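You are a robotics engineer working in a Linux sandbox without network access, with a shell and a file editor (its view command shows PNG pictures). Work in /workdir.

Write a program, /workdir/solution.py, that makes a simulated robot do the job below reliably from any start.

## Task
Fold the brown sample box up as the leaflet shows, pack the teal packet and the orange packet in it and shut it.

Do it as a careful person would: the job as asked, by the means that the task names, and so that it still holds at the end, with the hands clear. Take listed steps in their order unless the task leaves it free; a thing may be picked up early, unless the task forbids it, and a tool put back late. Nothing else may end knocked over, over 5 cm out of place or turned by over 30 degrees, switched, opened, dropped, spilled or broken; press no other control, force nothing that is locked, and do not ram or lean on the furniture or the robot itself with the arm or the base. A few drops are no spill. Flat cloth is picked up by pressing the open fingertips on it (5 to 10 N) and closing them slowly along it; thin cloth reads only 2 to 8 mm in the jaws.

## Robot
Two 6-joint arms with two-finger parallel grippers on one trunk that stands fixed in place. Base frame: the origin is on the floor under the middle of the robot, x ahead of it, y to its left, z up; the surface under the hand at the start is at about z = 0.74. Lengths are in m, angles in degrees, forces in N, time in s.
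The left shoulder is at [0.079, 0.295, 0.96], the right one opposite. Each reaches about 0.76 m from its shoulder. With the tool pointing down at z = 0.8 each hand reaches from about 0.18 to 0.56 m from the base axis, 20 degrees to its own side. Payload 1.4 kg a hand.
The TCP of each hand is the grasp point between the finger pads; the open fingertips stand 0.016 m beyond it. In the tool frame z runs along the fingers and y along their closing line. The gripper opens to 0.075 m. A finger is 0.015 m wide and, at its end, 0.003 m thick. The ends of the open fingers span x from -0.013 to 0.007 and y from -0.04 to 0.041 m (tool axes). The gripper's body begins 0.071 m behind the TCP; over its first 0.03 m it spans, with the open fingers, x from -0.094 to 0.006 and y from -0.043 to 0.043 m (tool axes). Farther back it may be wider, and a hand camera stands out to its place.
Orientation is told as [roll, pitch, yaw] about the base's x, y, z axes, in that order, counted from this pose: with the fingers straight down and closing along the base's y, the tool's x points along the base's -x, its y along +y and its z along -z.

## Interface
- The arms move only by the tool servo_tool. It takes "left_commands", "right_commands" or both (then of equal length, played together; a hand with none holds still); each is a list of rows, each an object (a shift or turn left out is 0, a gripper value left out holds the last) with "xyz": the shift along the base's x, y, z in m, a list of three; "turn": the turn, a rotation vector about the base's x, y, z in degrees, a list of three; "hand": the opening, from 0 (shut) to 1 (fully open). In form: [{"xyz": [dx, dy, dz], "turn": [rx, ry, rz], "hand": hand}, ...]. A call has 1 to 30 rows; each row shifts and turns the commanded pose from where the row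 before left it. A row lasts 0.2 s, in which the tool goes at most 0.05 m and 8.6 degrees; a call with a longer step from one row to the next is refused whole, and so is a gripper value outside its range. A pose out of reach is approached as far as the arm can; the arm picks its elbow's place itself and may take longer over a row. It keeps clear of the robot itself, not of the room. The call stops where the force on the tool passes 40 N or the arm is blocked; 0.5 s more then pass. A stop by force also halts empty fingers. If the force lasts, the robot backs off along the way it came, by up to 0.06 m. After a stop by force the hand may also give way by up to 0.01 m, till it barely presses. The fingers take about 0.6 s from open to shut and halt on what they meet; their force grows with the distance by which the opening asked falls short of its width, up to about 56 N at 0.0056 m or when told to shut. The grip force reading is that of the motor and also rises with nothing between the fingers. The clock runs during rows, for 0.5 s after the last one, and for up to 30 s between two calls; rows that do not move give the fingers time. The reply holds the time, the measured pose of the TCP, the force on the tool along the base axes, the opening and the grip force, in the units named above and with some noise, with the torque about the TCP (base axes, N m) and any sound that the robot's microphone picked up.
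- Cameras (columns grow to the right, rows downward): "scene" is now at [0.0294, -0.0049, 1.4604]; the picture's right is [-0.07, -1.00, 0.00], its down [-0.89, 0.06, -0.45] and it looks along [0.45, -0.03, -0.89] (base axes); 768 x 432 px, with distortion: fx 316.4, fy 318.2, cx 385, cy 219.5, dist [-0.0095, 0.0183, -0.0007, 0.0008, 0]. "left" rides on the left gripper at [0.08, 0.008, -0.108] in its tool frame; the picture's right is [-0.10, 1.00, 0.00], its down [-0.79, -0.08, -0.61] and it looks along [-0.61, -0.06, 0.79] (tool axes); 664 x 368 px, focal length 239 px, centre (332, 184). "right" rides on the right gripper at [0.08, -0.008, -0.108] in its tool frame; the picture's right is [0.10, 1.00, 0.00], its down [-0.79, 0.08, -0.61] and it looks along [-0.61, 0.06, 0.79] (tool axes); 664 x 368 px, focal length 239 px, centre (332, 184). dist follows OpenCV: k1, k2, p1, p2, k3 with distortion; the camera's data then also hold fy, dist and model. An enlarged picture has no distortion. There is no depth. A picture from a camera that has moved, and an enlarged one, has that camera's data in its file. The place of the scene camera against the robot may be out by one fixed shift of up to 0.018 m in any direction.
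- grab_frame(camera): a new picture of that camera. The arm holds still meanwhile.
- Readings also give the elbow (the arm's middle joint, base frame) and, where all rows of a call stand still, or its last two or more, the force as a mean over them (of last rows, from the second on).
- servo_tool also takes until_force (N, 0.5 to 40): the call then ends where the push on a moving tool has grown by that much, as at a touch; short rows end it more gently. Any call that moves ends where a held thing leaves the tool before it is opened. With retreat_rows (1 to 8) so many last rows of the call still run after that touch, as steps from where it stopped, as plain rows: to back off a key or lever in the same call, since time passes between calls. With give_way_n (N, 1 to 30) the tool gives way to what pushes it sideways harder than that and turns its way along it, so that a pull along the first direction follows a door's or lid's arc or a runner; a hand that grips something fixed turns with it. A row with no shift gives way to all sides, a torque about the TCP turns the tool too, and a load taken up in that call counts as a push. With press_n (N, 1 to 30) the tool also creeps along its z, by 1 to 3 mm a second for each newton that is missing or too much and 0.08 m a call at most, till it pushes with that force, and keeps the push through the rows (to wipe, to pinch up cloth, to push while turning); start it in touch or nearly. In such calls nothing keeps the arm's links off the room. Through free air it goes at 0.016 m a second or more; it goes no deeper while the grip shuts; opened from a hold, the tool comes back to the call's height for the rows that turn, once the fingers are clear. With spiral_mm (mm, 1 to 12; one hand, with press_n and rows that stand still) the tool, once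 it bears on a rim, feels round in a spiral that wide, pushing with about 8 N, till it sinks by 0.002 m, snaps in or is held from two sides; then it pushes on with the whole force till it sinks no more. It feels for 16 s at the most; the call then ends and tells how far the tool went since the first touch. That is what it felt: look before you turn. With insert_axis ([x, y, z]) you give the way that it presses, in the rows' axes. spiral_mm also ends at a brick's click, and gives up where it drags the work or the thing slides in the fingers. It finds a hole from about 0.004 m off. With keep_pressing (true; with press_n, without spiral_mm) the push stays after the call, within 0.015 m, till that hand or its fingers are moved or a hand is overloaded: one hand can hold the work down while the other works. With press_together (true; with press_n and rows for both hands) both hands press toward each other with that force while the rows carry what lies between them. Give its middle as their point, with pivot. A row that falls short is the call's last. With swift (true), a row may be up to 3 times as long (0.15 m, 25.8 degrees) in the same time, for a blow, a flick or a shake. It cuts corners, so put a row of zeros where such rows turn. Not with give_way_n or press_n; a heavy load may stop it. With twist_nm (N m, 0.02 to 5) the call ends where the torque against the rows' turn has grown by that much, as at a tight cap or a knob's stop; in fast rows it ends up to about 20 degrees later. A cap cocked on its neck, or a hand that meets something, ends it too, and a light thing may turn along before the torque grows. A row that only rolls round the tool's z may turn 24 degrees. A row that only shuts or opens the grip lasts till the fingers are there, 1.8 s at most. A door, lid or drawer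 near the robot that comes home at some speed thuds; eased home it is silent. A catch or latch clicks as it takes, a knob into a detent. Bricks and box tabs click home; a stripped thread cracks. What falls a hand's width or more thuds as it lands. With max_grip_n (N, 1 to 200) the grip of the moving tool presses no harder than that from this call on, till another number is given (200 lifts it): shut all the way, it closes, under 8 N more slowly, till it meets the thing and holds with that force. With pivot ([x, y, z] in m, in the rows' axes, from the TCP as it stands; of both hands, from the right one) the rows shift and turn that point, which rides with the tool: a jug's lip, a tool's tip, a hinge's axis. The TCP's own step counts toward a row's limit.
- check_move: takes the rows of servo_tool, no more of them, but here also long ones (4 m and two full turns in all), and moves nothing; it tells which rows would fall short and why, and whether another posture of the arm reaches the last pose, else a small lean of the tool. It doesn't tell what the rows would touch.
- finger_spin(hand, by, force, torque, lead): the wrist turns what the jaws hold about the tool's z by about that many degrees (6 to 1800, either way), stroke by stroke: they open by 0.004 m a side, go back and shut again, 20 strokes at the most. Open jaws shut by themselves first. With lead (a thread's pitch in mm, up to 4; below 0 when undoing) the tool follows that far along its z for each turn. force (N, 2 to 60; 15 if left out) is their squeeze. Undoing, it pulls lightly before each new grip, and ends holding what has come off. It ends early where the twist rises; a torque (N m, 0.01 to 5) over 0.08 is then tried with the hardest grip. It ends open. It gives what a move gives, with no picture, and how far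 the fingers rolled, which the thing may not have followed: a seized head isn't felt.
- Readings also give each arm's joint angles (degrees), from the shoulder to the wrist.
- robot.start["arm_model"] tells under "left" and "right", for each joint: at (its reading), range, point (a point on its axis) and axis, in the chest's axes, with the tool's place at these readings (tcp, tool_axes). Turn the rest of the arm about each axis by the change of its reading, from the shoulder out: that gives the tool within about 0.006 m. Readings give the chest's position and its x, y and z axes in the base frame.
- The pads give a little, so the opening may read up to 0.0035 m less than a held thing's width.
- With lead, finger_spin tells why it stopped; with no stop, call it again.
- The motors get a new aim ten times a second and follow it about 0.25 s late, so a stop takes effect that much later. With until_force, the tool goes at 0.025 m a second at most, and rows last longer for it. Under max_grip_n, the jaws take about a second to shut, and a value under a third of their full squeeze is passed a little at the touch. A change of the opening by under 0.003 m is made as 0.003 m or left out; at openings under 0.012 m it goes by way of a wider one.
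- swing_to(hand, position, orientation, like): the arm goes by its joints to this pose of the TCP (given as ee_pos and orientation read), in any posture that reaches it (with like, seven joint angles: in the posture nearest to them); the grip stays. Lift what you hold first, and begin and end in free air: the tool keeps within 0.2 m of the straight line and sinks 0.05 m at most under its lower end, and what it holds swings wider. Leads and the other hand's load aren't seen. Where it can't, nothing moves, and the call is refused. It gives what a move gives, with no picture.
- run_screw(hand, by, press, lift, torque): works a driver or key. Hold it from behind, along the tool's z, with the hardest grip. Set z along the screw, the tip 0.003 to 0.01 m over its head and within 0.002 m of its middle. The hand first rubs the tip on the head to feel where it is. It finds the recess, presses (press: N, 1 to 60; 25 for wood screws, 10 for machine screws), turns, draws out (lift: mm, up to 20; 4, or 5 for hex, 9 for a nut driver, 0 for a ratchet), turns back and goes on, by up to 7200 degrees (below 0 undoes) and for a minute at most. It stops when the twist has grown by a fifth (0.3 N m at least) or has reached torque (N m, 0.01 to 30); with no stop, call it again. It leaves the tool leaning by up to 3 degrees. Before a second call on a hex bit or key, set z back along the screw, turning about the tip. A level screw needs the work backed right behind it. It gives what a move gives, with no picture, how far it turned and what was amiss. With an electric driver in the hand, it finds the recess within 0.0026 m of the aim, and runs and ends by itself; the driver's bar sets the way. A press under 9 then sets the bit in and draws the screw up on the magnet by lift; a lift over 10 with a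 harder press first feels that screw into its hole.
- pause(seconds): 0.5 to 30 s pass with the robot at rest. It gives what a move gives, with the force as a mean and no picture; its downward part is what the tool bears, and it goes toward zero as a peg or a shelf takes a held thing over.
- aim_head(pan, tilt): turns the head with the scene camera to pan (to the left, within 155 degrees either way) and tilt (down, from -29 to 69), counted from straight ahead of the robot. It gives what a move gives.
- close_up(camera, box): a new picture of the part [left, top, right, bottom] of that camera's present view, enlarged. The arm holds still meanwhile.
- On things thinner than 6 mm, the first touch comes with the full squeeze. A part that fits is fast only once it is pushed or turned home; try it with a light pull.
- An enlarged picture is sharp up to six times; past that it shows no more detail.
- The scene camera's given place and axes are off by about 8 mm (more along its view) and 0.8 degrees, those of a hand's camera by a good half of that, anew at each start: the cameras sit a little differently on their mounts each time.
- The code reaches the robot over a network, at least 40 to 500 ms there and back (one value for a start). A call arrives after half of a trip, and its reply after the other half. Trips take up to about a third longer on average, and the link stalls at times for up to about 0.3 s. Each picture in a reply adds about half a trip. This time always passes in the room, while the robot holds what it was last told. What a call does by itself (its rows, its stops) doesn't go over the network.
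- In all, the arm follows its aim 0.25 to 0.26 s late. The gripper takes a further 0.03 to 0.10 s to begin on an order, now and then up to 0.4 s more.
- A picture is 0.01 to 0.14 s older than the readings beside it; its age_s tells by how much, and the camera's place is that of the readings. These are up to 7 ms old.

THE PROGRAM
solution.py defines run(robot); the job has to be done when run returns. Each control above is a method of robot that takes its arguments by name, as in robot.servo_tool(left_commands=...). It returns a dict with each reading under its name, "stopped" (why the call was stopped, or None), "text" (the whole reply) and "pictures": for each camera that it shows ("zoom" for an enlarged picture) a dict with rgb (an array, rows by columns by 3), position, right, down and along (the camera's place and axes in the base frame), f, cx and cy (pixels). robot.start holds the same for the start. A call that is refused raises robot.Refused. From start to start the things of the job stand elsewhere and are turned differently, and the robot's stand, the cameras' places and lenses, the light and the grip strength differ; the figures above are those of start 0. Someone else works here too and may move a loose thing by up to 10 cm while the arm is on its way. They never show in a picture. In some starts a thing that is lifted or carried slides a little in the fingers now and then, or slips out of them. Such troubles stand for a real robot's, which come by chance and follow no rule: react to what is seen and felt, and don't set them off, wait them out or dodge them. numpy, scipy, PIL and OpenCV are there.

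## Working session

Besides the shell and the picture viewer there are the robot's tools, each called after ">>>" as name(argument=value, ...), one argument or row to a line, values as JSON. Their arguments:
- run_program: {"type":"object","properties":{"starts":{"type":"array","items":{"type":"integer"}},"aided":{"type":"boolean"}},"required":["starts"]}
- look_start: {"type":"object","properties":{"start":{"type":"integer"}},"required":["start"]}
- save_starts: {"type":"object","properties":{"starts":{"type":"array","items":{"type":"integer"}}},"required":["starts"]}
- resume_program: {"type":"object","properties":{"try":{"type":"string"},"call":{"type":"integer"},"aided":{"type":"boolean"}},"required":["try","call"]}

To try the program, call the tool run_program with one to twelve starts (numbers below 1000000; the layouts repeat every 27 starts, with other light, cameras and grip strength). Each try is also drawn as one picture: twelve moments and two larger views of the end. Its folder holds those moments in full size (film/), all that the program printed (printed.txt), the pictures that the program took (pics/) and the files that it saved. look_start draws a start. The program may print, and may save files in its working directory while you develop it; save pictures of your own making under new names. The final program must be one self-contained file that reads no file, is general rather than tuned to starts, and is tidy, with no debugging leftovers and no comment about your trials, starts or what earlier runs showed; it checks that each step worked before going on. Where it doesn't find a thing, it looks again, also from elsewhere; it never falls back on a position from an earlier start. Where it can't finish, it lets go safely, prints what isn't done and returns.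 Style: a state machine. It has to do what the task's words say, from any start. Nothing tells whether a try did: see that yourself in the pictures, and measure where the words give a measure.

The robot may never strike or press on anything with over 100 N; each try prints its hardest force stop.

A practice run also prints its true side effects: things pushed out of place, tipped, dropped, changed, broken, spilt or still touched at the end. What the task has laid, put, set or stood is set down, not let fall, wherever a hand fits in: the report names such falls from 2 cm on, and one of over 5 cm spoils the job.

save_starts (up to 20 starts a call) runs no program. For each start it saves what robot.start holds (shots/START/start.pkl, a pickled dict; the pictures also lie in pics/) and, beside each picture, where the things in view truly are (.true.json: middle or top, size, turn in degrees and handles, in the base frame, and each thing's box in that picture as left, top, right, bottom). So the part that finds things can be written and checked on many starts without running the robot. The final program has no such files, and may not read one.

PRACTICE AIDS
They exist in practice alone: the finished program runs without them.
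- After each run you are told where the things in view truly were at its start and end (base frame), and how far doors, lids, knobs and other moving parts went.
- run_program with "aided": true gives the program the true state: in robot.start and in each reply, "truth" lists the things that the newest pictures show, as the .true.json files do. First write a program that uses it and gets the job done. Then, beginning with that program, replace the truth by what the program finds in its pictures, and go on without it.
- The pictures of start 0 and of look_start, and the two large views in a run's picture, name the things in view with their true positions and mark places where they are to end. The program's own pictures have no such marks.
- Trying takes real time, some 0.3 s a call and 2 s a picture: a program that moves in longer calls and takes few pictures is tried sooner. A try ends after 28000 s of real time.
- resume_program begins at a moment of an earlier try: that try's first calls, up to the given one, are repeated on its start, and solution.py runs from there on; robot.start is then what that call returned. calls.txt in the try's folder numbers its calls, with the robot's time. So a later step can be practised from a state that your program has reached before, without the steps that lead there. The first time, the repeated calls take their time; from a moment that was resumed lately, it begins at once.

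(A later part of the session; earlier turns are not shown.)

```bash
cd /workdir && cat src/f_rig.py src/g_plan.py
```

```text
# ---------------------------------------------------------------- keeping clear

TRUNK = np.array([[x, y, z] for x in (-0.1, 0.145) for y in (-0.36, 0.36) for z in (0.86, 0.9)])
TRUNK_FRONT = 0.165
ROOMY = 0.02
ELBOW_ROOM = 0.012
NOTHING = np.zeros((0, 3))


class Obstacles:
    """The table, the robot's trunk, a cloud of points on the things and one on the other arm."""

    def __init__(self, corner, points=NOTHING, rival=NOTHING):
        self.corner, self.points, self.rival = corner, points, rival

    def plus(self, *clouds):
        return Obstacles(self.corner, np.vstack([self.points, *clouds]), self.rival)

    def beside(self, arm, postures, opening):
        """With that arm in each of these postures."""
        bodies = [body for joints in postures for body in arm.bodies(joints, opening)]
        return Obstacles(self.corner, self.points, np.vstack([self.rival, *bodies]))

    def above_table(self, points):
        return np.max([points[:, 2] - TABLE, self.corner[0] - points[:, 0], self.corner[1] - points[:, 1]], axis=0)

    def gaps(self, arm, joints, opening):
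        """How far the fingers, and the rest of the arm, keep clear."""
        pose, links = arm.pose_of(joints), arm.links(joints)
        skin = hand_skin(pose, opening)
        fixed = np.minimum(self.above_table(skin), skin[:, 0] - TRUNK_FRONT)
        count = 2 * len(FINGER_SKIN)
        beyond = np.minimum(self.above_table(links), (links - TRUNK[-1])[:, ::2].max(1)) - LINK_RADII
        found = [(fixed[:count].min(), min(fixed[count:].min(), beyond.min()))]
        for points, room in ((self.points, 0.0), (self.rival, ELBOW_ROOM)):
            fingers, body = hand_gaps(pose, opening, points)
            found.append((fingers - room, min(body, (cdist(points, links) - LINK_RADII).min(initial=1.0)) - room))
        return np.min(found, axis=0)

    def gap(self, arm, joints, opening):
        return min(self.gaps(arm, joints, opening))


def route(arm, goal, obstacles, opening):
    """A path of joints from where the arm is to the goal that keeps clear of the obstacles."""
    ends = [(arm.pose_of(q), obstacles.gap(arm, q, opening)) for q in (arm.wanted, goal)]
    rng = np.random.default_rng(0)

    def clear(joints, care):
        pose = arm.pose_of(joints)
        needed = min(care * ROOMY, *(gap - 2 * MM + care * 0.15 * max(0.0, pose.apart(end)[0] - 0.01) for end, gap in ends))
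        return obstacles.gap(arm, joints, opening) > needed

    def above(pose, joints, daring):
        lifted = arm.joints_for(pose.back(rng.uniform(0, 0.08)) + UP * rng.uniform(0, 0.14)
                                + rng.normal(0, 0.08 * daring, 3))
        if spare(lifted) < 2:
            lifted = joints - [0, rng.uniform(4, 25), 0, 0, 0, 0]
        return bounded(lifted + rng.normal(0, 8 * daring, 6))

    found = []
    for attempt in range(1500):
        stations = [arm.wanted, goal]
        if attempt:
            stations[1:1] = [above(pose, q, min(1.0, attempt / 200)) for (pose, _), q in zip(ends, stations)]
        if attempt > 30 and attempt % 2:
            stations.insert(2, bounded((stations[1] + stations[2]) / 2 + rng.normal([0, -20, 0, 0, 0, 0], 15)))
        path = np.vstack([steps(a, b, 1.5)[1:] for a, b in zip(stations, stations[1:])])
        if all(clear(q, np.interp(attempt, [400, 1200], [1.0, 0.4])) for q in rng.permutation(path)):
            found.append(path)
        if found and (not attempt or attempt > 400 or len(found) == 3):
            break
    if not found:
        raise Trouble(f"no free way for the {arm.name} arm")
    return min(found, key=len)


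# ---------------------------------------------------------------- driving the robot

STILL = {"xyz": [0, 0, 0], "turn": [0, 0, 0]}


class Rig:
    """The robot with its two arms and three cameras, in true coordinates."""

    def __init__(self, robot):
        self.robot = robot
        self.left, self.right = self.arms = Arm("left", robot.start), Arm("right", robot.start)
        self.head_mount = Pose()
        self.greys = {}
        self.clicks = 0

    def other(self, arm):
        return self.left if arm is self.right else self.right

    def call(self, name, **arguments):
        try:
            reply = getattr(self.robot, name)(**arguments)
        except self.robot.Refused as refusal:
            raise Trouble(f"{name} was refused: {refusal}") from None
        if "left_ee_pos" in reply:
            for arm in self.arms:
                arm.take(reply)
        self.clicks += sum(line.count("click") for line in reply["text"].splitlines() if line.startswith("heard"))
        return reply

    def play(self, rows, **options):
        """Run each arm's rows together."""
        patience = 10
        while any(rows.values()):
            count = min(30, max(map(len, rows.values())))
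            reply = self.call("servo_tool", **options,
                              **{arm.name + "_commands": (own + [STILL] * count)[:count] for arm, own in rows.items()})
            if reply["stopped"]:
                rows = self.after_stop(rows, reply["stopped"], patience)
            elif "out of reach" in reply["text"]:
                rows = self.after_shortfall(rows, reply["text"], patience)
            else:
                rows = {arm: own[count:] for arm, own in rows.items()}
                continue
            patience -= 1

    def after_stop(self, rows, why, patience):
        """The rows that go on, if all that happened is that card which was only being pushed left the fingers."""
        left = re.search(r"row (\d+) \((\w+) hand\): the held thing left", why)
        if left and patience and not getattr(self, left[2]).holds:
            return {arm: arm.rows_back(rows.get(arm, [])[int(left[1]) - 1:]) for arm in self.arms}
        for arm in self.arms:
            if arm in rows:
                arm.forget_aim()
            else:
                self.call("servo_tool", **{arm.name + "_commands": arm.rows_back([])})
        raise Trouble(f"a move was cut short ({why})")

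    def after_shortfall(self, rows, text, patience):
        """The rows that go on, if a row was only just out of reach."""
        shorts = re.findall(r"(left|right) hand out of reach.*?row (\d+).*?short by ([\d.]+) m and ([\d.]+) degrees", text)
        done = min((int(row) for _, row, _, _ in shorts), default=30)
        rows, slight = {arm: own[done:] for arm, own in rows.items()}, bool(shorts and patience)
        for name, _, distance, angle in shorts:
            arm = getattr(self, name)
            arm.fall_short(rows.get(arm, []), float(distance), float(angle))
            slight &= float(distance) < 0.012 and float(angle) < 6
        if slight:
            return rows
        for arm, rest in rows.items():
            arm.aim, arm.wanted = arm.aim_before(rest), arm.joints
        raise Trouble("a move led out of reach")

    def drive(self, paths, pace=1.0, openings=None):
        """Lead each arm along its path of joints, all ending together; pace 1 is about 0.15 m a second."""
        paths = {arm: np.vstack([arm.wanted, path]) for arm, path in paths.items()}
        lengths = {}
        for arm, path in paths.items():
            poses = [arm.pose_of(q) for q in path]
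            strides = np.array([a.apart(b) for a, b in zip(poses, poses[1:])]) / [0.03, 6.0]
            strides = np.maximum(strides.max(1), np.abs(np.diff(path, axis=0)).max(1) / 7)
            lengths[arm] = np.cumsum([0, *(strides + 1e-6)])
        count = math.ceil(max(length[-1] for length in lengths.values()) / pace)
        rows = {}
        for arm, path in paths.items():
            marks = np.linspace(0, lengths[arm][-1], count + 1)[1:]
            stations = np.column_stack([np.interp(marks, lengths[arm], joint) for joint in path.T])
            rows[arm] = [row for q in stations for row in arm.rows_to(q)]
            if openings and openings.get(arm, arm.opening) != arm.opening:
                widths = steps(arm.opening, openings[arm], 6 * MM)
                for row, width in zip(np.linspace(0, len(rows[arm]) - 1, len(widths)).astype(int), widths):
                    rows[arm][row]["hand"] = width / WIDE
                arm.opening = openings[arm]
        self.play(rows)

    def follow(self, arm, poses, pace=0.5):
        """Lead the tool in straight lines through the poses."""
        self.drive({arm: arm.path_through(poses)}, pace)

    def together(self, keys, pace=0.25):
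        """Lead each tool straight to its pose and opening."""
        self.drive({arm: arm.path_through([pose]) for arm, (pose, _) in keys.items()}, pace,
                   {arm: opening for arm, (_, opening) in keys.items()})

    def settle(self, arm, within=1.0 * MM):
        """Take out what the arm, in free air, has fallen short of its goal."""
        for tolerance in [within] * 4 + [within + 2 * MM] * 4:
            distance, angle = arm.pose.apart(arm.goal)
            if distance < tolerance and angle < 700 * tolerance:
                break
            arm.learn_lag()
            self.play({arm: arm.rows_to(arm.wanted)})

    def insist(self, arm, poses, ways=np.eye(3), most=0.03, within=2.5 * MM, lead=np.zeros(3)):
        """Get through the poses against what resists in these directions; returns the lead that the aim then has."""
        ways = np.array(ways)
        for pose in poses:
            for _ in range(4):
                self.drive({arm: arm.path_through([pose + lead], most + 0.015)}, 0.3)
                short, before = ways @ (pose.p - arm.pose.p) @ ways, lead
                lead = capped(lead + capped(1.2 * short, 0.012), most)
                if np.linalg.norm(short) < within or np.linalg.norm(lead - before) < 2 * MM:
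                    break
        return before

    def bear_down(self, arm, force):
        """Press straight down with fingertips that touch, aiming each joint ahead by what it gives under that force."""
        levers = np.degrees(arm.play_of(arm.pose([0, 0, TIP]))[2])
        self.drive({arm: [bounded(arm.joints - np.degrees(force * levers / STIFFNESS))]}, 0.15)

    def grip(self, arm, opening, **options):
        arm.opening, arm.holds = opening, False
        self.play({arm: [{**STILL, "hand": opening / WIDE}, STILL]}, **options)

    def hold(self, arm, force, width, tolerance):
        """Shut the fingers; tells whether they now hold something of that width."""
        self.grip(arm, 0.0, max_grip_n=force)
        arm.holds = abs(arm.width - width) < tolerance
        return arm.holds

    def squeeze(self, arm, opening, force):
        """Close the fingers on something that gives, till they have come to rest."""
        self.grip(arm, opening, max_grip_n=force)
        for _ in range(6):
            before = arm.width
            self.wait(1)
            if before - arm.width < 0.3 * MM:
                break

    def wait(self, seconds):
        for part in np.diff(steps(0, seconds, 30)):
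            self.call("pause", seconds=float(part))

    def swing(self, arm, joints):
        """Go by the robot's own joint move, which also sets what the motors are told."""
        pose = arm.chain(joints)[3]
        orientation = Rotation.from_matrix(pose.R @ np.diag([-1.0, 1.0, -1.0])).as_euler("xyz", degrees=True)
        self.call("swing_to", hand=arm.name, position=pose.p.tolist(), orientation=orientation.tolist())
        arm.aim, arm.wanted, arm.way = pose, joints, np.zeros(6)

    def view(self, camera, box=None):
        """A new picture with its camera put in its true place."""
        if box is None:
            picture = self.call("grab_frame", camera=camera)["pictures"][camera]
        else:
            picture = self.call("close_up", camera=camera, box=[int(v) for v in box])["pictures"]["zoom"]
        view = View(picture, self.greys.get(camera, (0.0, 0.05)))
        self.greys.setdefault(camera, view.grey)
        view.arm = next((arm for arm in self.arms if arm.name == camera), None)
        view.given = view.arm.read.inverse() @ view.camera if view.arm else view.camera
        view.joints = view.arm.joints if view.arm else None
        view.place(self.camera_of(view))
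        if view.arm:
            view.play = view.arm.play_of(view.position)
        own = len(FINGER) * 2 + 1
        view.hide_behind([TRUNK] + [body for arm in self.arms
                                    for body in arm.bodies(arm.joints, arm.width)[:own if arm is view.arm else None]])
        return view

    def camera_of(self, view):
        if view.arm is None:
            return view.given @ self.head_mount
        return view.arm.pose_of(view.joints) @ view.given @ view.arm.mount


class Calibration:
    """Finds the errors of the joints' readings and of the cameras' mounts from views of the blank lying still."""

    ARM_DOUBT = [1.0, 2.0, 2.0, 3.0, 3.0, 3.0] + [0.004] * 3 + [0.01] * 3
    DOUBT = np.array(2 * ARM_DOUBT + [0.009] * 3 + [0.012] * 3 + [0.05, 0.05, 10.0])
    SLACK = np.diag([0.7 * MM] * 3 + [0.003] * 3) ** 2

    def __init__(self, rig, carton):
        self.rig, self.first, self.carton = rig, carton, carton
        self.state = np.zeros(len(self.DOUBT))
        self.sightings = {}
        self.put(self.state)

    def put(self, state):
        values = state * self.DOUBT
        for arm, own in zip(self.rig.arms, (values[:12], values[12:24])):
            arm.errors, arm.mount = own[:6], Pose(own[6:9], twist(own[9:]))
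        self.rig.head_mount = Pose(values[24:27], twist(values[27:30]))
        return Pose(self.first.pose.p + [*values[30:32], 0], turn(UP, values[32]) @ self.first.pose.R)

    def misfit(self, state):
        blank, misses = self.put(state), []
        for view, (camera, seen, weight) in self.sightings.items():
            expected = camera @ self.rig.camera_of(view).inverse() @ blank
            miss = weight @ np.concatenate([expected.p - seen.p, cv2.Rodrigues(expected.R @ seen.R.T)[0][:, 0]])
            misses.append(miss / (1 + miss @ miss / 40) ** 0.35)
        return np.concatenate([state, *misses])

    def sight(self, view, reaches):
        """Fit the blank in one view; tells whether it was found there."""
        view.place(self.rig.camera_of(view))
        fit = max((Fit(self.carton, [view], {"shift": 0.02, "turn": 5}, r) for r in (reaches, (4, 3, 2, 1.5, 1.5))),
                  key=lambda fit: fit.match)
        self.sightings.pop(view, None)
        if fit.match > 0.2 and fit.count > 25:
            weight = np.linalg.cholesky(np.linalg.inv(fit.covariance[:6, :6] + self.SLACK)).T
            self.sightings[view] = view.camera, fit.carton.pose, weight
        return view in self.sightings

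    def solve(self):
        self.state = least_squares(self.misfit, self.state, method="lm", xtol=1e-4, ftol=1e-5).x
        self.carton = Carton(self.put(self.state))


# ---------------------------------------------------------------- choosing grips

PINCHED = 3 * MM
AJAR = 34 * MM
RUN_UP = 0.045
HOVER = 12
FEASIBLE = 0.15


class Pinch:
    """The fingers on both faces of a panel, with their tips out (mm) from its crease and along it from its middle.

    They point at the crease but for the lean (degrees); flip tells which way round the hand is.
    """

    def __init__(self, arm, name, out, along, lean, flip):
        panel = PANELS[name]
        self.arm, self.name, self.choice = arm, name, (out, int(along), int(lean), flip)
        pointing = panel.axis * math.sin(math.radians(lean)) - panel.outward * math.cos(math.radians(lean))
        self.local = tips_at(panel.pivot + (panel.outward * out + panel.axis * along) * MM, axes(pointing, flip * UP))

    def on(self, carton):
        return carton.frames[self.name] @ self.local

    def entry(self, standing, first):
        """The pose for the first carton, shifted so that the panel, as it stands, lies midway between the fingers."""
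        pose = self.on(first)
        return pose + pose.R[:, 1] * (pose.R[:, 1] @ (self.on(standing).p - pose.p))

    def sweep(self, standing, plan):
        """The joints by which the arm takes this pinch and leads the carton through the plan."""
        poses = [self.entry(standing, plan[0]).back(RUN_UP)] + [self.on(carton) for carton in through(plan, 25)]
        return [joints for joints in map(self.arm.joints_for, poses) if joints is not None]

    def clear_of(self, carton):
        """The points of the carton that these fingers must not touch."""
        flat = [n for n in carried_by(self.name) if n == self.name or abs(carton.angles[n]) < 12]
        return carton.dots([n for n in NAMES if n not in flat])


def pinches(arm, name, outs, alongs, leans):
    return [Pinch(arm, name, *choice) for choice in itertools.product(outs, alongs, leans, (1, -1))]


class Stroke:
    """A way for the fingertips over a thing.

    Each key holds their x, y and z (mm) in its frame, their tilt about its x (degrees) and their opening (mm).
    """

    def __init__(self, arm, keys, R):
        self.arm, self.keys, self.R = arm, keys, R

    def on(self, frame):
        return [(frame @ tips_at(np.array([x, y, z]) * MM, turn(ACROSS, tilt) @ self.R), opening * MM)
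                for x, y, z, tilt, opening in self.keys]

    def sweep(self, frame):
        return [self.arm.joints_for(pose) for pose, _ in self.on(frame)[::1 + len(self.keys) // 8]]

    def rate(self, frame, obstacles, floor=0.0):
        return ease(self.arm, [(pose, opening, obstacles) for pose, opening in self.on(frame)], floor)


def strokes(arms, keys, leans=(0, -15, 15, -30, 30)):
    """The stroke with the fingers closing along the thing's y, by either hand, either way round and leaning sideways."""
    return [Stroke(arm, keys, turn(ALONG, lean) @ axes(-UP, flip * ALONG))
            for lean in leans for arm in arms for flip in (1, -1)]


def downward(leans):
    """Tool axes all round that lean so many degrees from straight down."""
    return [turn(toward(way), lean) @ axes(-UP, toward(spin))
            for lean in leans for way in range(0, 360 if lean else 1, 45) for spin in range(0, 360, 45)]


def pins(arms, spots, leans=(0, 15, 28)):
    """The ways down onto one of the spots (mm) with shut fingers, and up again."""
    return [Stroke(arm, [(x, y, z + HOVER, 0, 0), (x, y, z + 30, 0, 0)], R)
            for R in downward(leans) for arm in arms for x, y, z in spots]


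def ease(arm, stages, floor=-9.0):
    """How safely (1 or more is ample, 0 is at a limit) the arm passes stages of pose, opening and obstacles.

    The rating is given up once it falls under the floor.
    """
    score, path = 2.0, []
    for pose, _, _ in stages:
        path.append(arm.joints_for(pose))
        score = min(score, spare(path[-1]) / 8)
        if score <= floor:
            return score
    for joints, (_, opening, obstacles) in zip(path, stages):
        fingers, body = obstacles.gaps(arm, joints, opening)
        score = min(score, (fingers - HALF) / 0.004, (body - HALF) / 0.012, arm.trust(joints))
        if score <= floor:
            break
    return score


def easiest(options, rate, enough=1.2):
    """The first option rated as enough, or else the best one, with its rating."""
    best, top = None, -1.0
    for option in options:
        score = rate(option, top)
        if score > top:
            best, top = option, score
            if top >= enough:
                break
    return best, top


def feasible(rated, purpose):
    """The option, provided that its rating will do."""
    option, score = rated
    if score < FEASIBLE:
        raise Trouble(f"there is no way to {purpose}")
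    return option


def best_pinch(options, cartons, obstacles, standing=None, enough=1.2):
    """The easiest pinch that leads the carton through these states, after being taken on the standing one."""
    cartons = through(cartons, 9)
    checked = [*cartons[-1:0:-3], cartons[0]]
    during = [obstacles.plus(options[0].clear_of(carton)) for carton in checked]
    before = standing and obstacles.plus(standing.dots())
    released = cartons[-1].bent({options[0].name: min(cartons[-1].angles[options[0].name], 100)})

    def rate(pinch, floor):
        score = min(2.0, 0.5 + spare(pinch.arm.joints_for(pinch.on(released).back(RUN_UP))) / 8)
        for carton in checked + cartons:
            score = min(score, spare(pinch.arm.joints_for(pinch.on(carton))) / 8)
            if score <= floor:
                return score
        stages = [(pinch.on(carton), PINCHED, rest) for carton, rest in zip(checked, during)]
        if standing:
            entry = pinch.entry(standing, cartons[0])
            stages += [(entry.back(way), AJAR, before) for way in (0, RUN_UP / 2, RUN_UP)]
        return min(score, ease(pinch.arm, stages, floor))

    return easiest(options, rate, enough)


def best_stroke(options, frame, obstacles, enough=1.2):
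    return easiest(options, lambda stroke, floor: stroke.rate(frame, obstacles, floor), enough)


def best_helper(helps, arm, postures, opening, frame, around):
    """The easiest stroke for the other hand while this arm is in these postures."""
    return best_stroke([stroke for stroke in helps if stroke.arm is not arm], frame, around.beside(arm, postures, opening))


def best_team(leads, helps, frame, around, spared=(NOTHING, NOTHING), also=lambda lead: 2.0):
    """The easiest two strokes for the two hands at once, each clear of its own points, and their rating."""
    helpers = {}

    def rate(stroke, floor):
        score = stroke.rate(frame, around.plus(spared[0]), floor)
        if score > max(floor, 0.0):
            helpers[stroke], room = best_helper(helps, stroke.arm, stroke.sweep(frame), stroke.keys[0][4] * MM,
                                                frame, around.plus(spared[1]))
            score = min(score, room)
        return min(score, also(stroke)) if score > max(floor, 0.0) else score

    lead, score = easiest(leads, rate, 0.9)
    return (lead, helpers.get(lead)), score
```

```bash
cd /workdir && cat src/h_work.py; cat src/c_model.py
```

```text
# ---------------------------------------------------------------- skills

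CAMERA_IN_TOOL = np.array([0.08, 0.0, -0.108])
SIGHT_IN_TOOL = unit([-0.3, 0.0, 0.95])
PARKED = np.array([45.0, 10.0, 95.0, 74.0, 0.0, 5.0])
LEAN_ON = 8 * MM
PRESS_ON = 14 * MM
BEAR_DOWN = 26 * MM
GENTLY = 0.12
SLIP = 1.1
RECOGNISED = 0.27
TABLE_TOP = [[x, y, TABLE] for x in (0.22, 0.75) for y in (-0.15, 0.42)]
LID_PARTS = carried_by("back")
SPRUNG_OPEN, SHUT = {"back": 46, "lid": 39, "flap": 56}, {"back": 88, "lid": 88, "flap": 90}
SQUARE_FIRST = [0, -15, 15, -30, 30, -45, 45]
KEPT_SHARE = [0, 15, 60], [0.5, 0.565, 0.6]


class Bench:
    """What is known of the table and the things on it, and the skills that work with them."""

    def __init__(self, robot):
        self.rig = Rig(robot)
        self.left, self.right = self.rig.arms
        self.rng = np.random.default_rng(0)
        self.carton = None
        self.corner = (0.0, -1.0)
        self.things = np.zeros((0, 3))
        self.packets = {}
        self.packed = {}
        self.held = {}
        self.load = None
        self.unsure = {}
        self.overview = None

    @property
    def locked(self):
        """Whether both tabs of the front wall have been heard to click home."""
        return self.rig.clicks >= 2

    def surroundings(self, arm=None, but=None):
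        """All but the carton and the packet named; the other arm counts if this one is given."""
        clouds = [pose(PACKET_DOTS) for colour, pose in self.packets.items() if colour != but]
        found = Obstacles(self.corner, self.things).plus(*clouds)
        other = self.rig.other(arm)
        return found.beside(other, [other.joints], other.width) if arm else found

    def obstacles(self, arm):
        return self.surroundings(arm).plus(self.carton.dots())

    def travel(self, arm, goal, opening=None, obstacles=None):
        """Go through free air to a pose or to joints."""
        arm.drifted(np.zeros(6))
        joints = arm.joints_for(goal) if isinstance(goal, Pose) else goal
        if spare(joints) < 0:
            raise Trouble(f"the {arm.name} arm cannot reach there")
        opening = arm.opening if opening is None else opening
        path = route(arm, joints, obstacles or self.obstacles(arm), max(opening, arm.opening))
        self.rig.drive({arm: path}, openings={arm: opening})

    def park(self, arm):
        self.travel(arm, PARKED * [arm.side, 1, 1, 1, 1, arm.side], WIDE)

    def lookouts(self, arm, target, obstacles, gap, count, far=0.27):
        """Joints from which the hand's camera has the target in plain sight."""
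        found = []
        for _ in range(200 * count):
            R = axes(turn(toward(self.rng.uniform(0, 360)), self.rng.uniform(0, 60)) @ -UP,
                     toward(self.rng.uniform(0, 360)))
            joints = arm.joints_for(Pose(target - R @ (SIGHT_IN_TOOL * self.rng.uniform(0.18, far) + CAMERA_IN_TOOL), R))
            if spare(joints) > 6 and (R @ SIGHT_IN_TOOL)[2] < -0.55 and obstacles.gap(arm, joints, WIDE) > gap:
                found.append(joints)
                if len(found) == count:
                    break
        return found

    def stand_by(self, arm):
        """Take the hand to its own side of the carton, where its camera looks at it."""
        middle = self.carton.at(0, 0, 25)
        options = self.lookouts(arm, middle, self.obstacles(arm), 0.03, 60, far=0.33)

        def cost(joints):
            beside = (arm.side * (hand_skin(arm.pose_of(joints), WIDE) - middle)[:, 1]).min()
            return 3000 * max(0.0, 0.12 - beside) + np.abs(joints - arm.wanted).max()

        if options:
            self.travel(arm, min(options, key=cost), WIDE)
        else:
            self.park(arm)

    def close_view(self, points):
        """An enlarged picture of these points from the scene camera."""
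        pixels = self.overview.project(points)[0]
        middle, size = (pixels.max(0) + pixels.min(0)) / 2, self.overview.size
        half = min(max(((np.ptp(pixels, axis=0) + 30) / size).max(), 0.2), 1.0) * size / 2
        middle = np.clip(middle, half, size - half)
        return self.rig.view("scene", [*(middle - half), *(middle + half)])

    def look(self, **doubt):
        """Measure the carton anew, and with it how far the hands are off and where nearby packets lie."""
        views = [self.close_view(self.carton.corners())] + [self.rig.view(arm.name) for arm in self.rig.arms]
        fit = self.measure(views, doubt)
        if fit.match < RECOGNISED:
            raise Trouble("the carton does not look as it should")
        self.carton, self.unsure = fit.carton, {}
        for arm, drift in zip(self.rig.arms, fit.drifts[1:]):
            arm.drifted(drift)
        self.packets = {colour: find_packet(views[0], colour) or pose for colour, pose in self.packets.items()}

    def measure(self, views, doubt):
        """The best fit of the carton, which may have tipped onto its back wall or off it unless it is held."""
        if any(self.held.values()) and self.carton.tilt > 5:
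            return measured(self.carton, views, {"shift": 0.012, "turn": 5, **doubt})
        creeping = {name: 1.2 for name in (("back", "lid") if self.locked else SIDES) if self.carton.angles[name] > 20}
        guesses = [self.carton] if self.held else self.postures()
        return max((measured(guess, views, {**creeping, **doubt} if guess.tilt < 5 else {**doubt, "back": 0})
                    for guess in guesses), key=lambda fit: fit.evidence)

    def postures(self):
        """The ways in which the carton can rest by itself."""
        if self.carton.angles["back"] > 70:
            return [self.carton.laid().bent(angles) for angles in (SHUT if self.carton.gape > 16 else {}, SPRUNG_OPEN)]
        return [self.carton.resting(tipped) for tipped in {False, self.carton.angles["back"] > 20}]

    def confirm(self, **doubt):
        """A last look from close by; returns the small motion by which the carton lies off where it was thought."""
        expected = self.carton
        self.look(**doubt)
        distance, angle = self.carton.pose.apart(expected.pose)
        if distance > 0.025 or angle > 12:
            raise Trouble("the carton has moved")
        return self.carton.laid().pose @ expected.laid().pose.inverse()

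    def search(self, near):
        """Views in which to seek a thing that was last known there: from the head, then from the hands."""
        for arm in self.rig.arms:
            self.park(arm)
        yield self.close_view([near + 0.17 * toward(way) for way in range(0, 360, 90)])
        yield self.close_view(TABLE_TOP)
        for spot in [near, self.carton.at(0, 0), *(self.carton.at(*170 * toward(way)) for way in range(0, 360, 60))]:
            for arm in self.rig.arms:
                for joints in self.lookouts(arm, spot, self.obstacles(arm), 0.03, 1, far=0.35):
                    self.travel(arm, joints)
                    yield self.rig.view(arm.name)
                    self.park(arm)

    def make_way(self, arm, postures, swept=NOTHING):
        """Take the other hand, if it is idle, out of the way of these postures and of what they move."""
        other = self.rig.other(arm)
        zones = (Obstacles(self.corner).beside(arm, postures, AJAR), 0.05), (Obstacles(self.corner, swept), ROOMY)
        if other not in self.held and any(zone.gap(other, other.joints, other.width) < room for zone, room in zones):
            self.park(other)

    def take(self, pinch, plan):
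        """Close the fingers on the panel, after a last look; returns the plan fitted to where the carton lies."""
        arm = pinch.arm
        self.make_way(arm, pinch.sweep(self.carton, plan), np.vstack([carton.dots() for carton in through(plan, 15)]))
        self.travel(arm, pinch.entry(self.carton, plan[0]).back(RUN_UP), AJAR)
        motion = self.confirm(**{pinch.name: 3})
        plan = [carton.moved(motion) for carton in plan]
        pose = pinch.entry(self.carton, plan[0])
        if min(spare(arm.joints_for(pose.back(way))) for way in (0, RUN_UP)) < -0.5:
            raise Trouble(f"the {pinch.name} has moved out of reach")
        self.rig.follow(arm, [pose.back(RUN_UP)])
        self.rig.settle(arm, 2 * MM)
        self.rig.follow(arm, [pose])
        self.rig.settle(arm)
        self.held[arm] = pinch
        if not self.rig.hold(arm, 200, PINCHED, 2 * MM):
            raise Trouble(f"the {arm.name} fingers did not close on the {pinch.name}")
        self.carton = plan[0]
        return plan

    def grasp(self, options, plan):
        """Take the pinch, out of these, that best leads the carton through the plan."""
        rated = best_pinch(options, plan, self.surroundings(), self.carton)
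        return self.take(feasible(rated, f"pinch the {options[0].name}"), plan)

    def lead(self, arm, *cartons, press=LEAN_ON, pace=0.6):
        """Bring the carton by the pinched panel through these states, leaning on the table."""
        states = through([self.carton, *cartons], 8)
        poses = [self.held[arm].on(carton) + -press * UP for carton in states]
        try:
            self.rig.follow(arm, poses, pace)
        except Trouble:
            self.carton = states[np.argmin([np.dot(pose.apart(arm.pose), [500, 1]) for pose in poses])]
            raise
        self.carton = states[-1]

    def let_go(self, *arms, opening=AJAR):
        for arm in arms:
            if arm in self.held:
                if self.held.pop(arm):
                    self.rig.grip(arm, opening)
                self.withdraw(arm, -arm.goal.R[:, 2] * RUN_UP)

    def withdraw(self, arm, shift):
        """Move the tool that way from where it is, bending aside where the arm does not reach."""
        here = Pose(arm.pose.p, arm.goal.R)
        ends = [Pose(here.p + shift + aside * 0.4 * np.linalg.norm(shift) * way, turn(way, aside * angle) @ here.R)
                for aside in (0, 0.5, 1) for angle in (0, 15) for way in BALL if way @ shift > -MM]
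        end, _ = easiest(ends, lambda pose, _: spare(arm.joints_for(pose)), 3.0)
        self.rig.follow(arm, [end or here])

    def overbend(self, arm, plan, most, dwell, press=LEAN_ON):
        """Hold the pinched panel well past its place, as far as there is room, so that it springs back to there."""
        pinch, last = self.held[arm], plan[-1]
        for angle in np.arange(last.angles[pinch.name], most + 1, 2):
            if best_pinch([pinch], [plan[-1], last.bent({pinch.name: angle})], self.surroundings(arm))[1] < 0.05:
                break
            last = last.bent({pinch.name: angle})
        self.unsure = {pinch.name: 40}
        self.lead(arm, *plan[1:], last, press=press)
        if dwell:
            self.rig.wait(dwell)
        rest = last.angles[pinch.name] * np.interp(dwell, *KEPT_SHARE)
        self.lead(arm, last.bent({pinch.name: rest + 11}), press=press)
        self.lead(arm, self.carton.laid(), press=0)
        self.let_go(arm)
        self.carton = self.carton.bent({pinch.name: rest})
        self.stand_by(arm)
        self.look(**{pinch.name: 8})

    def wall_pinches(self, arm, name):
        """Pinches on a side wall that keep above the packets, and above the table where the wall leans far out."""
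        out = 29 if self.packed or self.carton.angles[name] < 45 else 23
        return pinches(arm, name, [out], [0, -25, 25], SQUARE_FIRST)

    def carry(self, goal, suits=lambda carton: False):
        """Bring the carton by a side wall to that place, or to one that suits, with as many grips as it takes."""
        walls = [self.wall_pinches(arm, name) for arm in (self.right, self.left) for name in SIDES
                 if self.carton.angles[name] > 30]
        for _ in range(6):
            ways = [(options, between(self.carton, Carton(goal.pose, self.carton.angles), share))
                    for share in (1.0, 0.7, 0.4, 0.2) for options in walls]
            way, score = easiest(ways, lambda way, _: best_pinch(*way, self.surroundings(), self.carton, 0.6)[1], 0.6)
            if score < FEASIBLE:
                spots = [(x, y, 19.5 if self.packed else 1.5) for x in (0, -30, 30) for y in (0, -25, 25)]
                self.drag(self.rig.arms, spots, capped((goal.pose.p - self.carton.pose.p) * [1, 1, 0], 0.07))
            else:
                arm = way[0][0].arm
                self.lead(arm, *self.grasp(*way)[1:], press=2 * MM)
                self.let_go(arm)
                self.look()
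            distance, angle = self.carton.pose.apart(goal.pose)
            if distance < 0.025 and angle < 8 or suits(self.carton):
                return
        raise Trouble("the carton could not be brought into place")

    def best_place(self, rate, yaws):
        """The nearest place on the table where the carton is rated well even if it lies a little askew."""
        rest = cKDTree(self.surroundings().points)

        def rating(place, floor):
            score = (place.dots().mean(0)[:2] - self.corner - 0.02).min() / 0.02
            if score > floor:
                swept = np.vstack([carton.dots()[::3] for carton in between(self.carton, place, size=15)[1:]])
                score = min(score, rest.query(swept, distance_upper_bound=0.05)[0].min() / 0.02)
            for askew in (-3, 3):
                if score > max(floor, 0.0):
                    score = min(score, rate(place.moved(Pose.about(place.pose.p, UP, askew))))
            return score

        yaws = [yaw for yaw in yaws if abs(yaw + 140 - wrap(self.carton.yaw + 140)) < 172]
        stations = itertools.product((0.38, 0.42, 0.46), self.corner[1] + steps(0.08, 0.28, 0.041), yaws)
        places = sorted((Carton.lying(*place, self.carton.angles) for place in stations),
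                        key=lambda place: np.dot(place.pose.apart(self.carton.pose), [500, 1]))
        return easiest(places, rating, 0.8)

    def arrange(self, rate, yaws=range(-210, -59, 15)):
        """Bring the carton to where the next step is rated well enough; tells whether it lies so now."""
        for wanted in (0.65, 0.4, FEASIBLE):
            here = rate(self.carton)
            if here >= wanted:
                return True
            place, score = self.best_place(rate, yaws)
            if score > max(here + 0.1, FEASIBLE):
                self.carry(place, lambda carton: rate(carton) >= wanted)
        return rate(self.carton) >= FEASIBLE

    def prepare(self, ways, **where):
        """Arrange the carton for one of the ways, each some pinches and what gives their plan, and take hold.

        Returns the arm and the plan.
        """
        def best(carton):
            return easiest(ways, lambda way, _: best_pinch(way[0], way[1](carton), self.surroundings(), carton, 0.9)[1], 0.9)

        self.arrange(lambda carton: best(carton)[1], **where)
        options, plan_for = feasible(best(self.carton), f"pinch the {ways[0][0][0].name}")
        return options[0].arm, self.grasp(options, plan_for(self.carton))

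    def team_up(self, team, **where):
        """Arrange the carton for the two strokes that team picks on it, and return them."""
        self.arrange(lambda carton: team(carton)[1], **where)
        return feasible(team(self.carton), "bring both hands to the carton")

    def begin(self, stroke, frame, swept=NOTHING):
        """Bring the hand to the start of a stroke."""
        self.make_way(stroke.arm, stroke.sweep(frame), swept)
        self.travel(stroke.arm, *stroke.on(frame)[0])
        self.held[stroke.arm] = None

    def pin(self, stroke, frame, press=PRESS_ON):
        """From the start of a pin's stroke, press on the thing."""
        arm, (pose, _) = stroke.arm, stroke.on(frame)[0]
        self.rig.follow(arm, [pose])
        self.rig.settle(arm, 2 * MM)
        self.rig.follow(arm, [pose + -(HOVER * MM + press) * UP], GENTLY)

    def slide(self, arms, frame, spots, shift, around, own=NOTHING, press=PRESS_ON):
        """Push a thing, with its own points, along the table under the fingertips of an arm, which is returned."""
        ends = [(frame + way, around.plus(own + way)) for way in (0 * shift, shift)]
        rated = easiest(pins(arms, spots, (0, 15, 28, 42, 55)), lambda pin, floor: min(pin.rate(*end, floor) for end in ends))
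        stroke = feasible(rated, "slide a thing that has to be moved")
        self.begin(stroke, frame, np.vstack([own + part * shift for part in (0.5, 1)]))
        self.pin(stroke, frame, press)
        self.rig.follow(stroke.arm, [stroke.arm.goal + SLIP * shift], 0.3)
        self.let_go(stroke.arm)
        return stroke.arm

    def drag(self, arms, spots, shift):
        """Slide the carton under fingertips on one of these spots (mm) of its base."""
        before = self.carton
        arm = self.slide(arms, before.pose, spots, shift, self.surroundings(), before.dots())
        self.carton = before.moved(Pose(0.85 * shift))
        self.stand_by(arm)
        self.look()

# ---------------------------------------------------------------- the carton

HALF = 1.5 * MM


class Panel:
    """One flat part of the blank. Its outline (mm) starts and ends at its hinge."""

    def __init__(self, parent, outward, outline):
        self.parent = parent
        self.outline = np.array([[x, y, 0.0] for x, y in outline]) * MM
        self.pivot = (self.outline[0] + self.outline[-1]) / 2
        self.outward = np.array([*outward, 0.0])
        self.axis = np.cross(self.outward, UP)
        hull = cv2.convexHull(np.float32(outline))[:, 0] * MM
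        along = np.roll(hull, -1, 0) - hull
        self.normals = along[:, ::-1] * [1, -1] / np.linalg.norm(along, axis=1)[:, None]
        self.offsets = (self.normals * hull).sum(1)
        low, high = self.outline.min(0), self.outline.max(0)
        grid = np.array([[x, y, 0.0] for x in steps(low[0], high[0], 7 * MM) for y in steps(low[1], high[1], 7 * MM)])
        rim = [steps(a, b, 5 * MM) for a, b in zip(self.outline, self.outline[1:])]
        self.dots = np.vstack([grid[self.covers(grid, -MM)], *rim])

    def covers(self, flat, rim=0.0):
        return (flat[:, :2] @ self.normals.T - self.offsets).max(1) < rim


def blank():
    """The blank with x to its right, y toward the lid and the middle of the base at the origin."""
    def even(half):
        return half + [(-x, y) for x, y in half[::-1]]

    panels = {"base": Panel(None, (0, 0), even([(71.5, -61.5), (71.5, 61.5)]))}
    for s, tag in ((1, "+"), (-1, "-")):
        def sided(points):
            return [(s * x, y) for x, y in points]

        side = "side" + tag
        panels[side] = Panel("base", (s, 0), sided([(71.5, -58.3), (118.5, -58.3), (118.5, 58.3), (71.5, 58.3)]))
        panels["front ear" + tag] = Panel(side, (0, -1), sided(
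            [(74.1, -58.3), (74.1, -117.6), (106.5, -117.6), (116.8, -98), (116.8, -58.3)]))
        panels["back ear" + tag] = Panel(side, (0, 1), sided(
            [(74.1, 58.3), (74.1, 114), (106.8, 114), (116.8, 94), (116.8, 58.3)]))
    panels["front"] = Panel("base", (0, -1), even([(72.6, -61.5), (72.6, -109.6)]))
    panels["top"] = Panel("front", (0, -1), even([(68.3, -109.6), (68.3, -116.5)]))
    panels["inner"] = Panel("top", (0, -1), even(
        [(65.3, -116.5), (65.3, -161.5), (56, -161.5), (54, -164.5), (23.5, -164.5), (21.5, -161.5)]))
    panels["back"] = Panel("base", (0, 1), even([(71.1, 61.5), (71.1, 109.6)]))
    panels["lid"] = Panel("back", (0, 1), even([(67.2, 109.6), (67.2, 222.7)]))
    panels["flap"] = Panel("lid", (0, 1), even([(61.5, 222.7), (50.6, 262.3)]))
    for s, tag in ((1, "+"), (-1, "-")):
        panels["wing" + tag] = Panel("lid", (s, 0), [(s * x, y) for x, y in [
            (67.2, 115.8), (74.2, 117.4), (83.2, 123.4), (93.3, 136.4), (106.5, 160.5), (106.5, 200.7), (67.2, 216)]])
    return panels


PANELS = blank()
NAMES = list(PANELS)
HINGES = NAMES[1:]
SIDES, WINGS = ["side+", "side-"], ["wing+", "wing-"]
EARS = ["back ear-", "back ear+", "front ear-", "front ear+"]
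SLOTS = [np.array([[s * 20.7, -57, 0], [s * 57, -57, 0], [s * 57, -52.4, 0], [s * 20.7, -52.4, 0]]) * MM
         for s in (1, -1)]


def carried_by(name):
    """The panel and all that hangs on it."""
    found = [name]
    for other in NAMES:
        if PANELS[other].parent in found:
            found.append(other)
    return found


class Carton:
    """Where the base lies and how far (degrees) each crease is folded."""

    def __init__(self, pose, angles=None):
        self.pose = pose
        self.angles = {**dict.fromkeys(HINGES, 0.0), **(angles or {})}
        self.frames = {"base": pose}
        for name in HINGES:
            panel = PANELS[name]
            self.frames[name] = self.frames[panel.parent] @ Pose.about(panel.pivot, panel.axis, self.angles[name])

    @classmethod
    def lying(cls, x, y, yaw, angles=None):
        return cls(Pose([x, y, TABLE + HALF], turn(UP, yaw)), angles)

    @property
    def yaw(self):
        return heading(self.pose.R[:, 0])

    @property
    def tilt(self):
        return math.degrees(math.acos(min(1.0, self.pose.R[2, 2])))

    @property
    def gape(self):
        """How far (degrees) the lid stands above the level of the base."""
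        return 180 - self.angles["back"] - self.angles["lid"]

    def bent(self, angles):
        return Carton(self.pose, {**self.angles, **angles})

    def moved(self, motion):
        return Carton(motion @ self.pose, self.angles)

    def at(self, x, y, z=0.0):
        return self.on("base", x, y, z)

    def on(self, name, x, y, z=0.0):
        """The place in the room of a point (mm) given on the flat blank."""
        return self.frames[name](np.array([x, y, z]) * MM)

    def hinge(self, name):
        """The middle and the axis of a crease in the room."""
        return self.frames[name](PANELS[name].pivot), self.frames[name].R @ PANELS[name].axis

    def corners(self, names=NAMES):
        return np.vstack([self.frames[n](PANELS[n].outline) for n in names])

    def dots(self, names=NAMES):
        return np.vstack([self.frames[n](PANELS[n].dots) for n in names])

    def pitched(self, y, degrees):
        """Tipped about the line across the blank at y (mm); above 0 the front rises."""
        return self.moved(Pose.about(self.at(0, y), -self.pose.R[:, 0], degrees))

    def laid(self):
        return Carton.lying(*self.pose.p[:2], self.yaw, self.angles)

    def resting(self, tipped):
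        """On the table with its back crease where it is: on its base, or tipped onto its back wall."""
        flat = self.laid()
        flat = flat.moved(Pose((self.at(0, 61.5) - flat.at(0, 61.5)) * [1, 1, 0]))
        return flat.pitched(61.5, self.angles["back"]) if tipped else flat


def between(start, end, share=1.0, size=20.0):
    """Cartons along the way from one to another, some millimetres or degrees apart."""
    spin = twist_of(end.pose.R @ start.pose.R.T)
    a, b = (np.array(list(carton.angles.values())) for carton in (start, end))
    distance, angle = start.pose.apart(end.pose)
    span = max(distance / MM / 2, angle, np.abs(b - a).max(), 1.0)
    return [Carton(Pose(start.pose.p + (end.pose.p - start.pose.p) * t, twist(spin * t) @ start.pose.R),
                   dict(zip(HINGES, a + (b - a) * t))) for t in steps(0, share, size / span)]


def through(cartons, size=20.0):
    return cartons[:1] + [c for a, b in zip(cartons, cartons[1:]) for c in between(a, b, size=size)[1:]]
```

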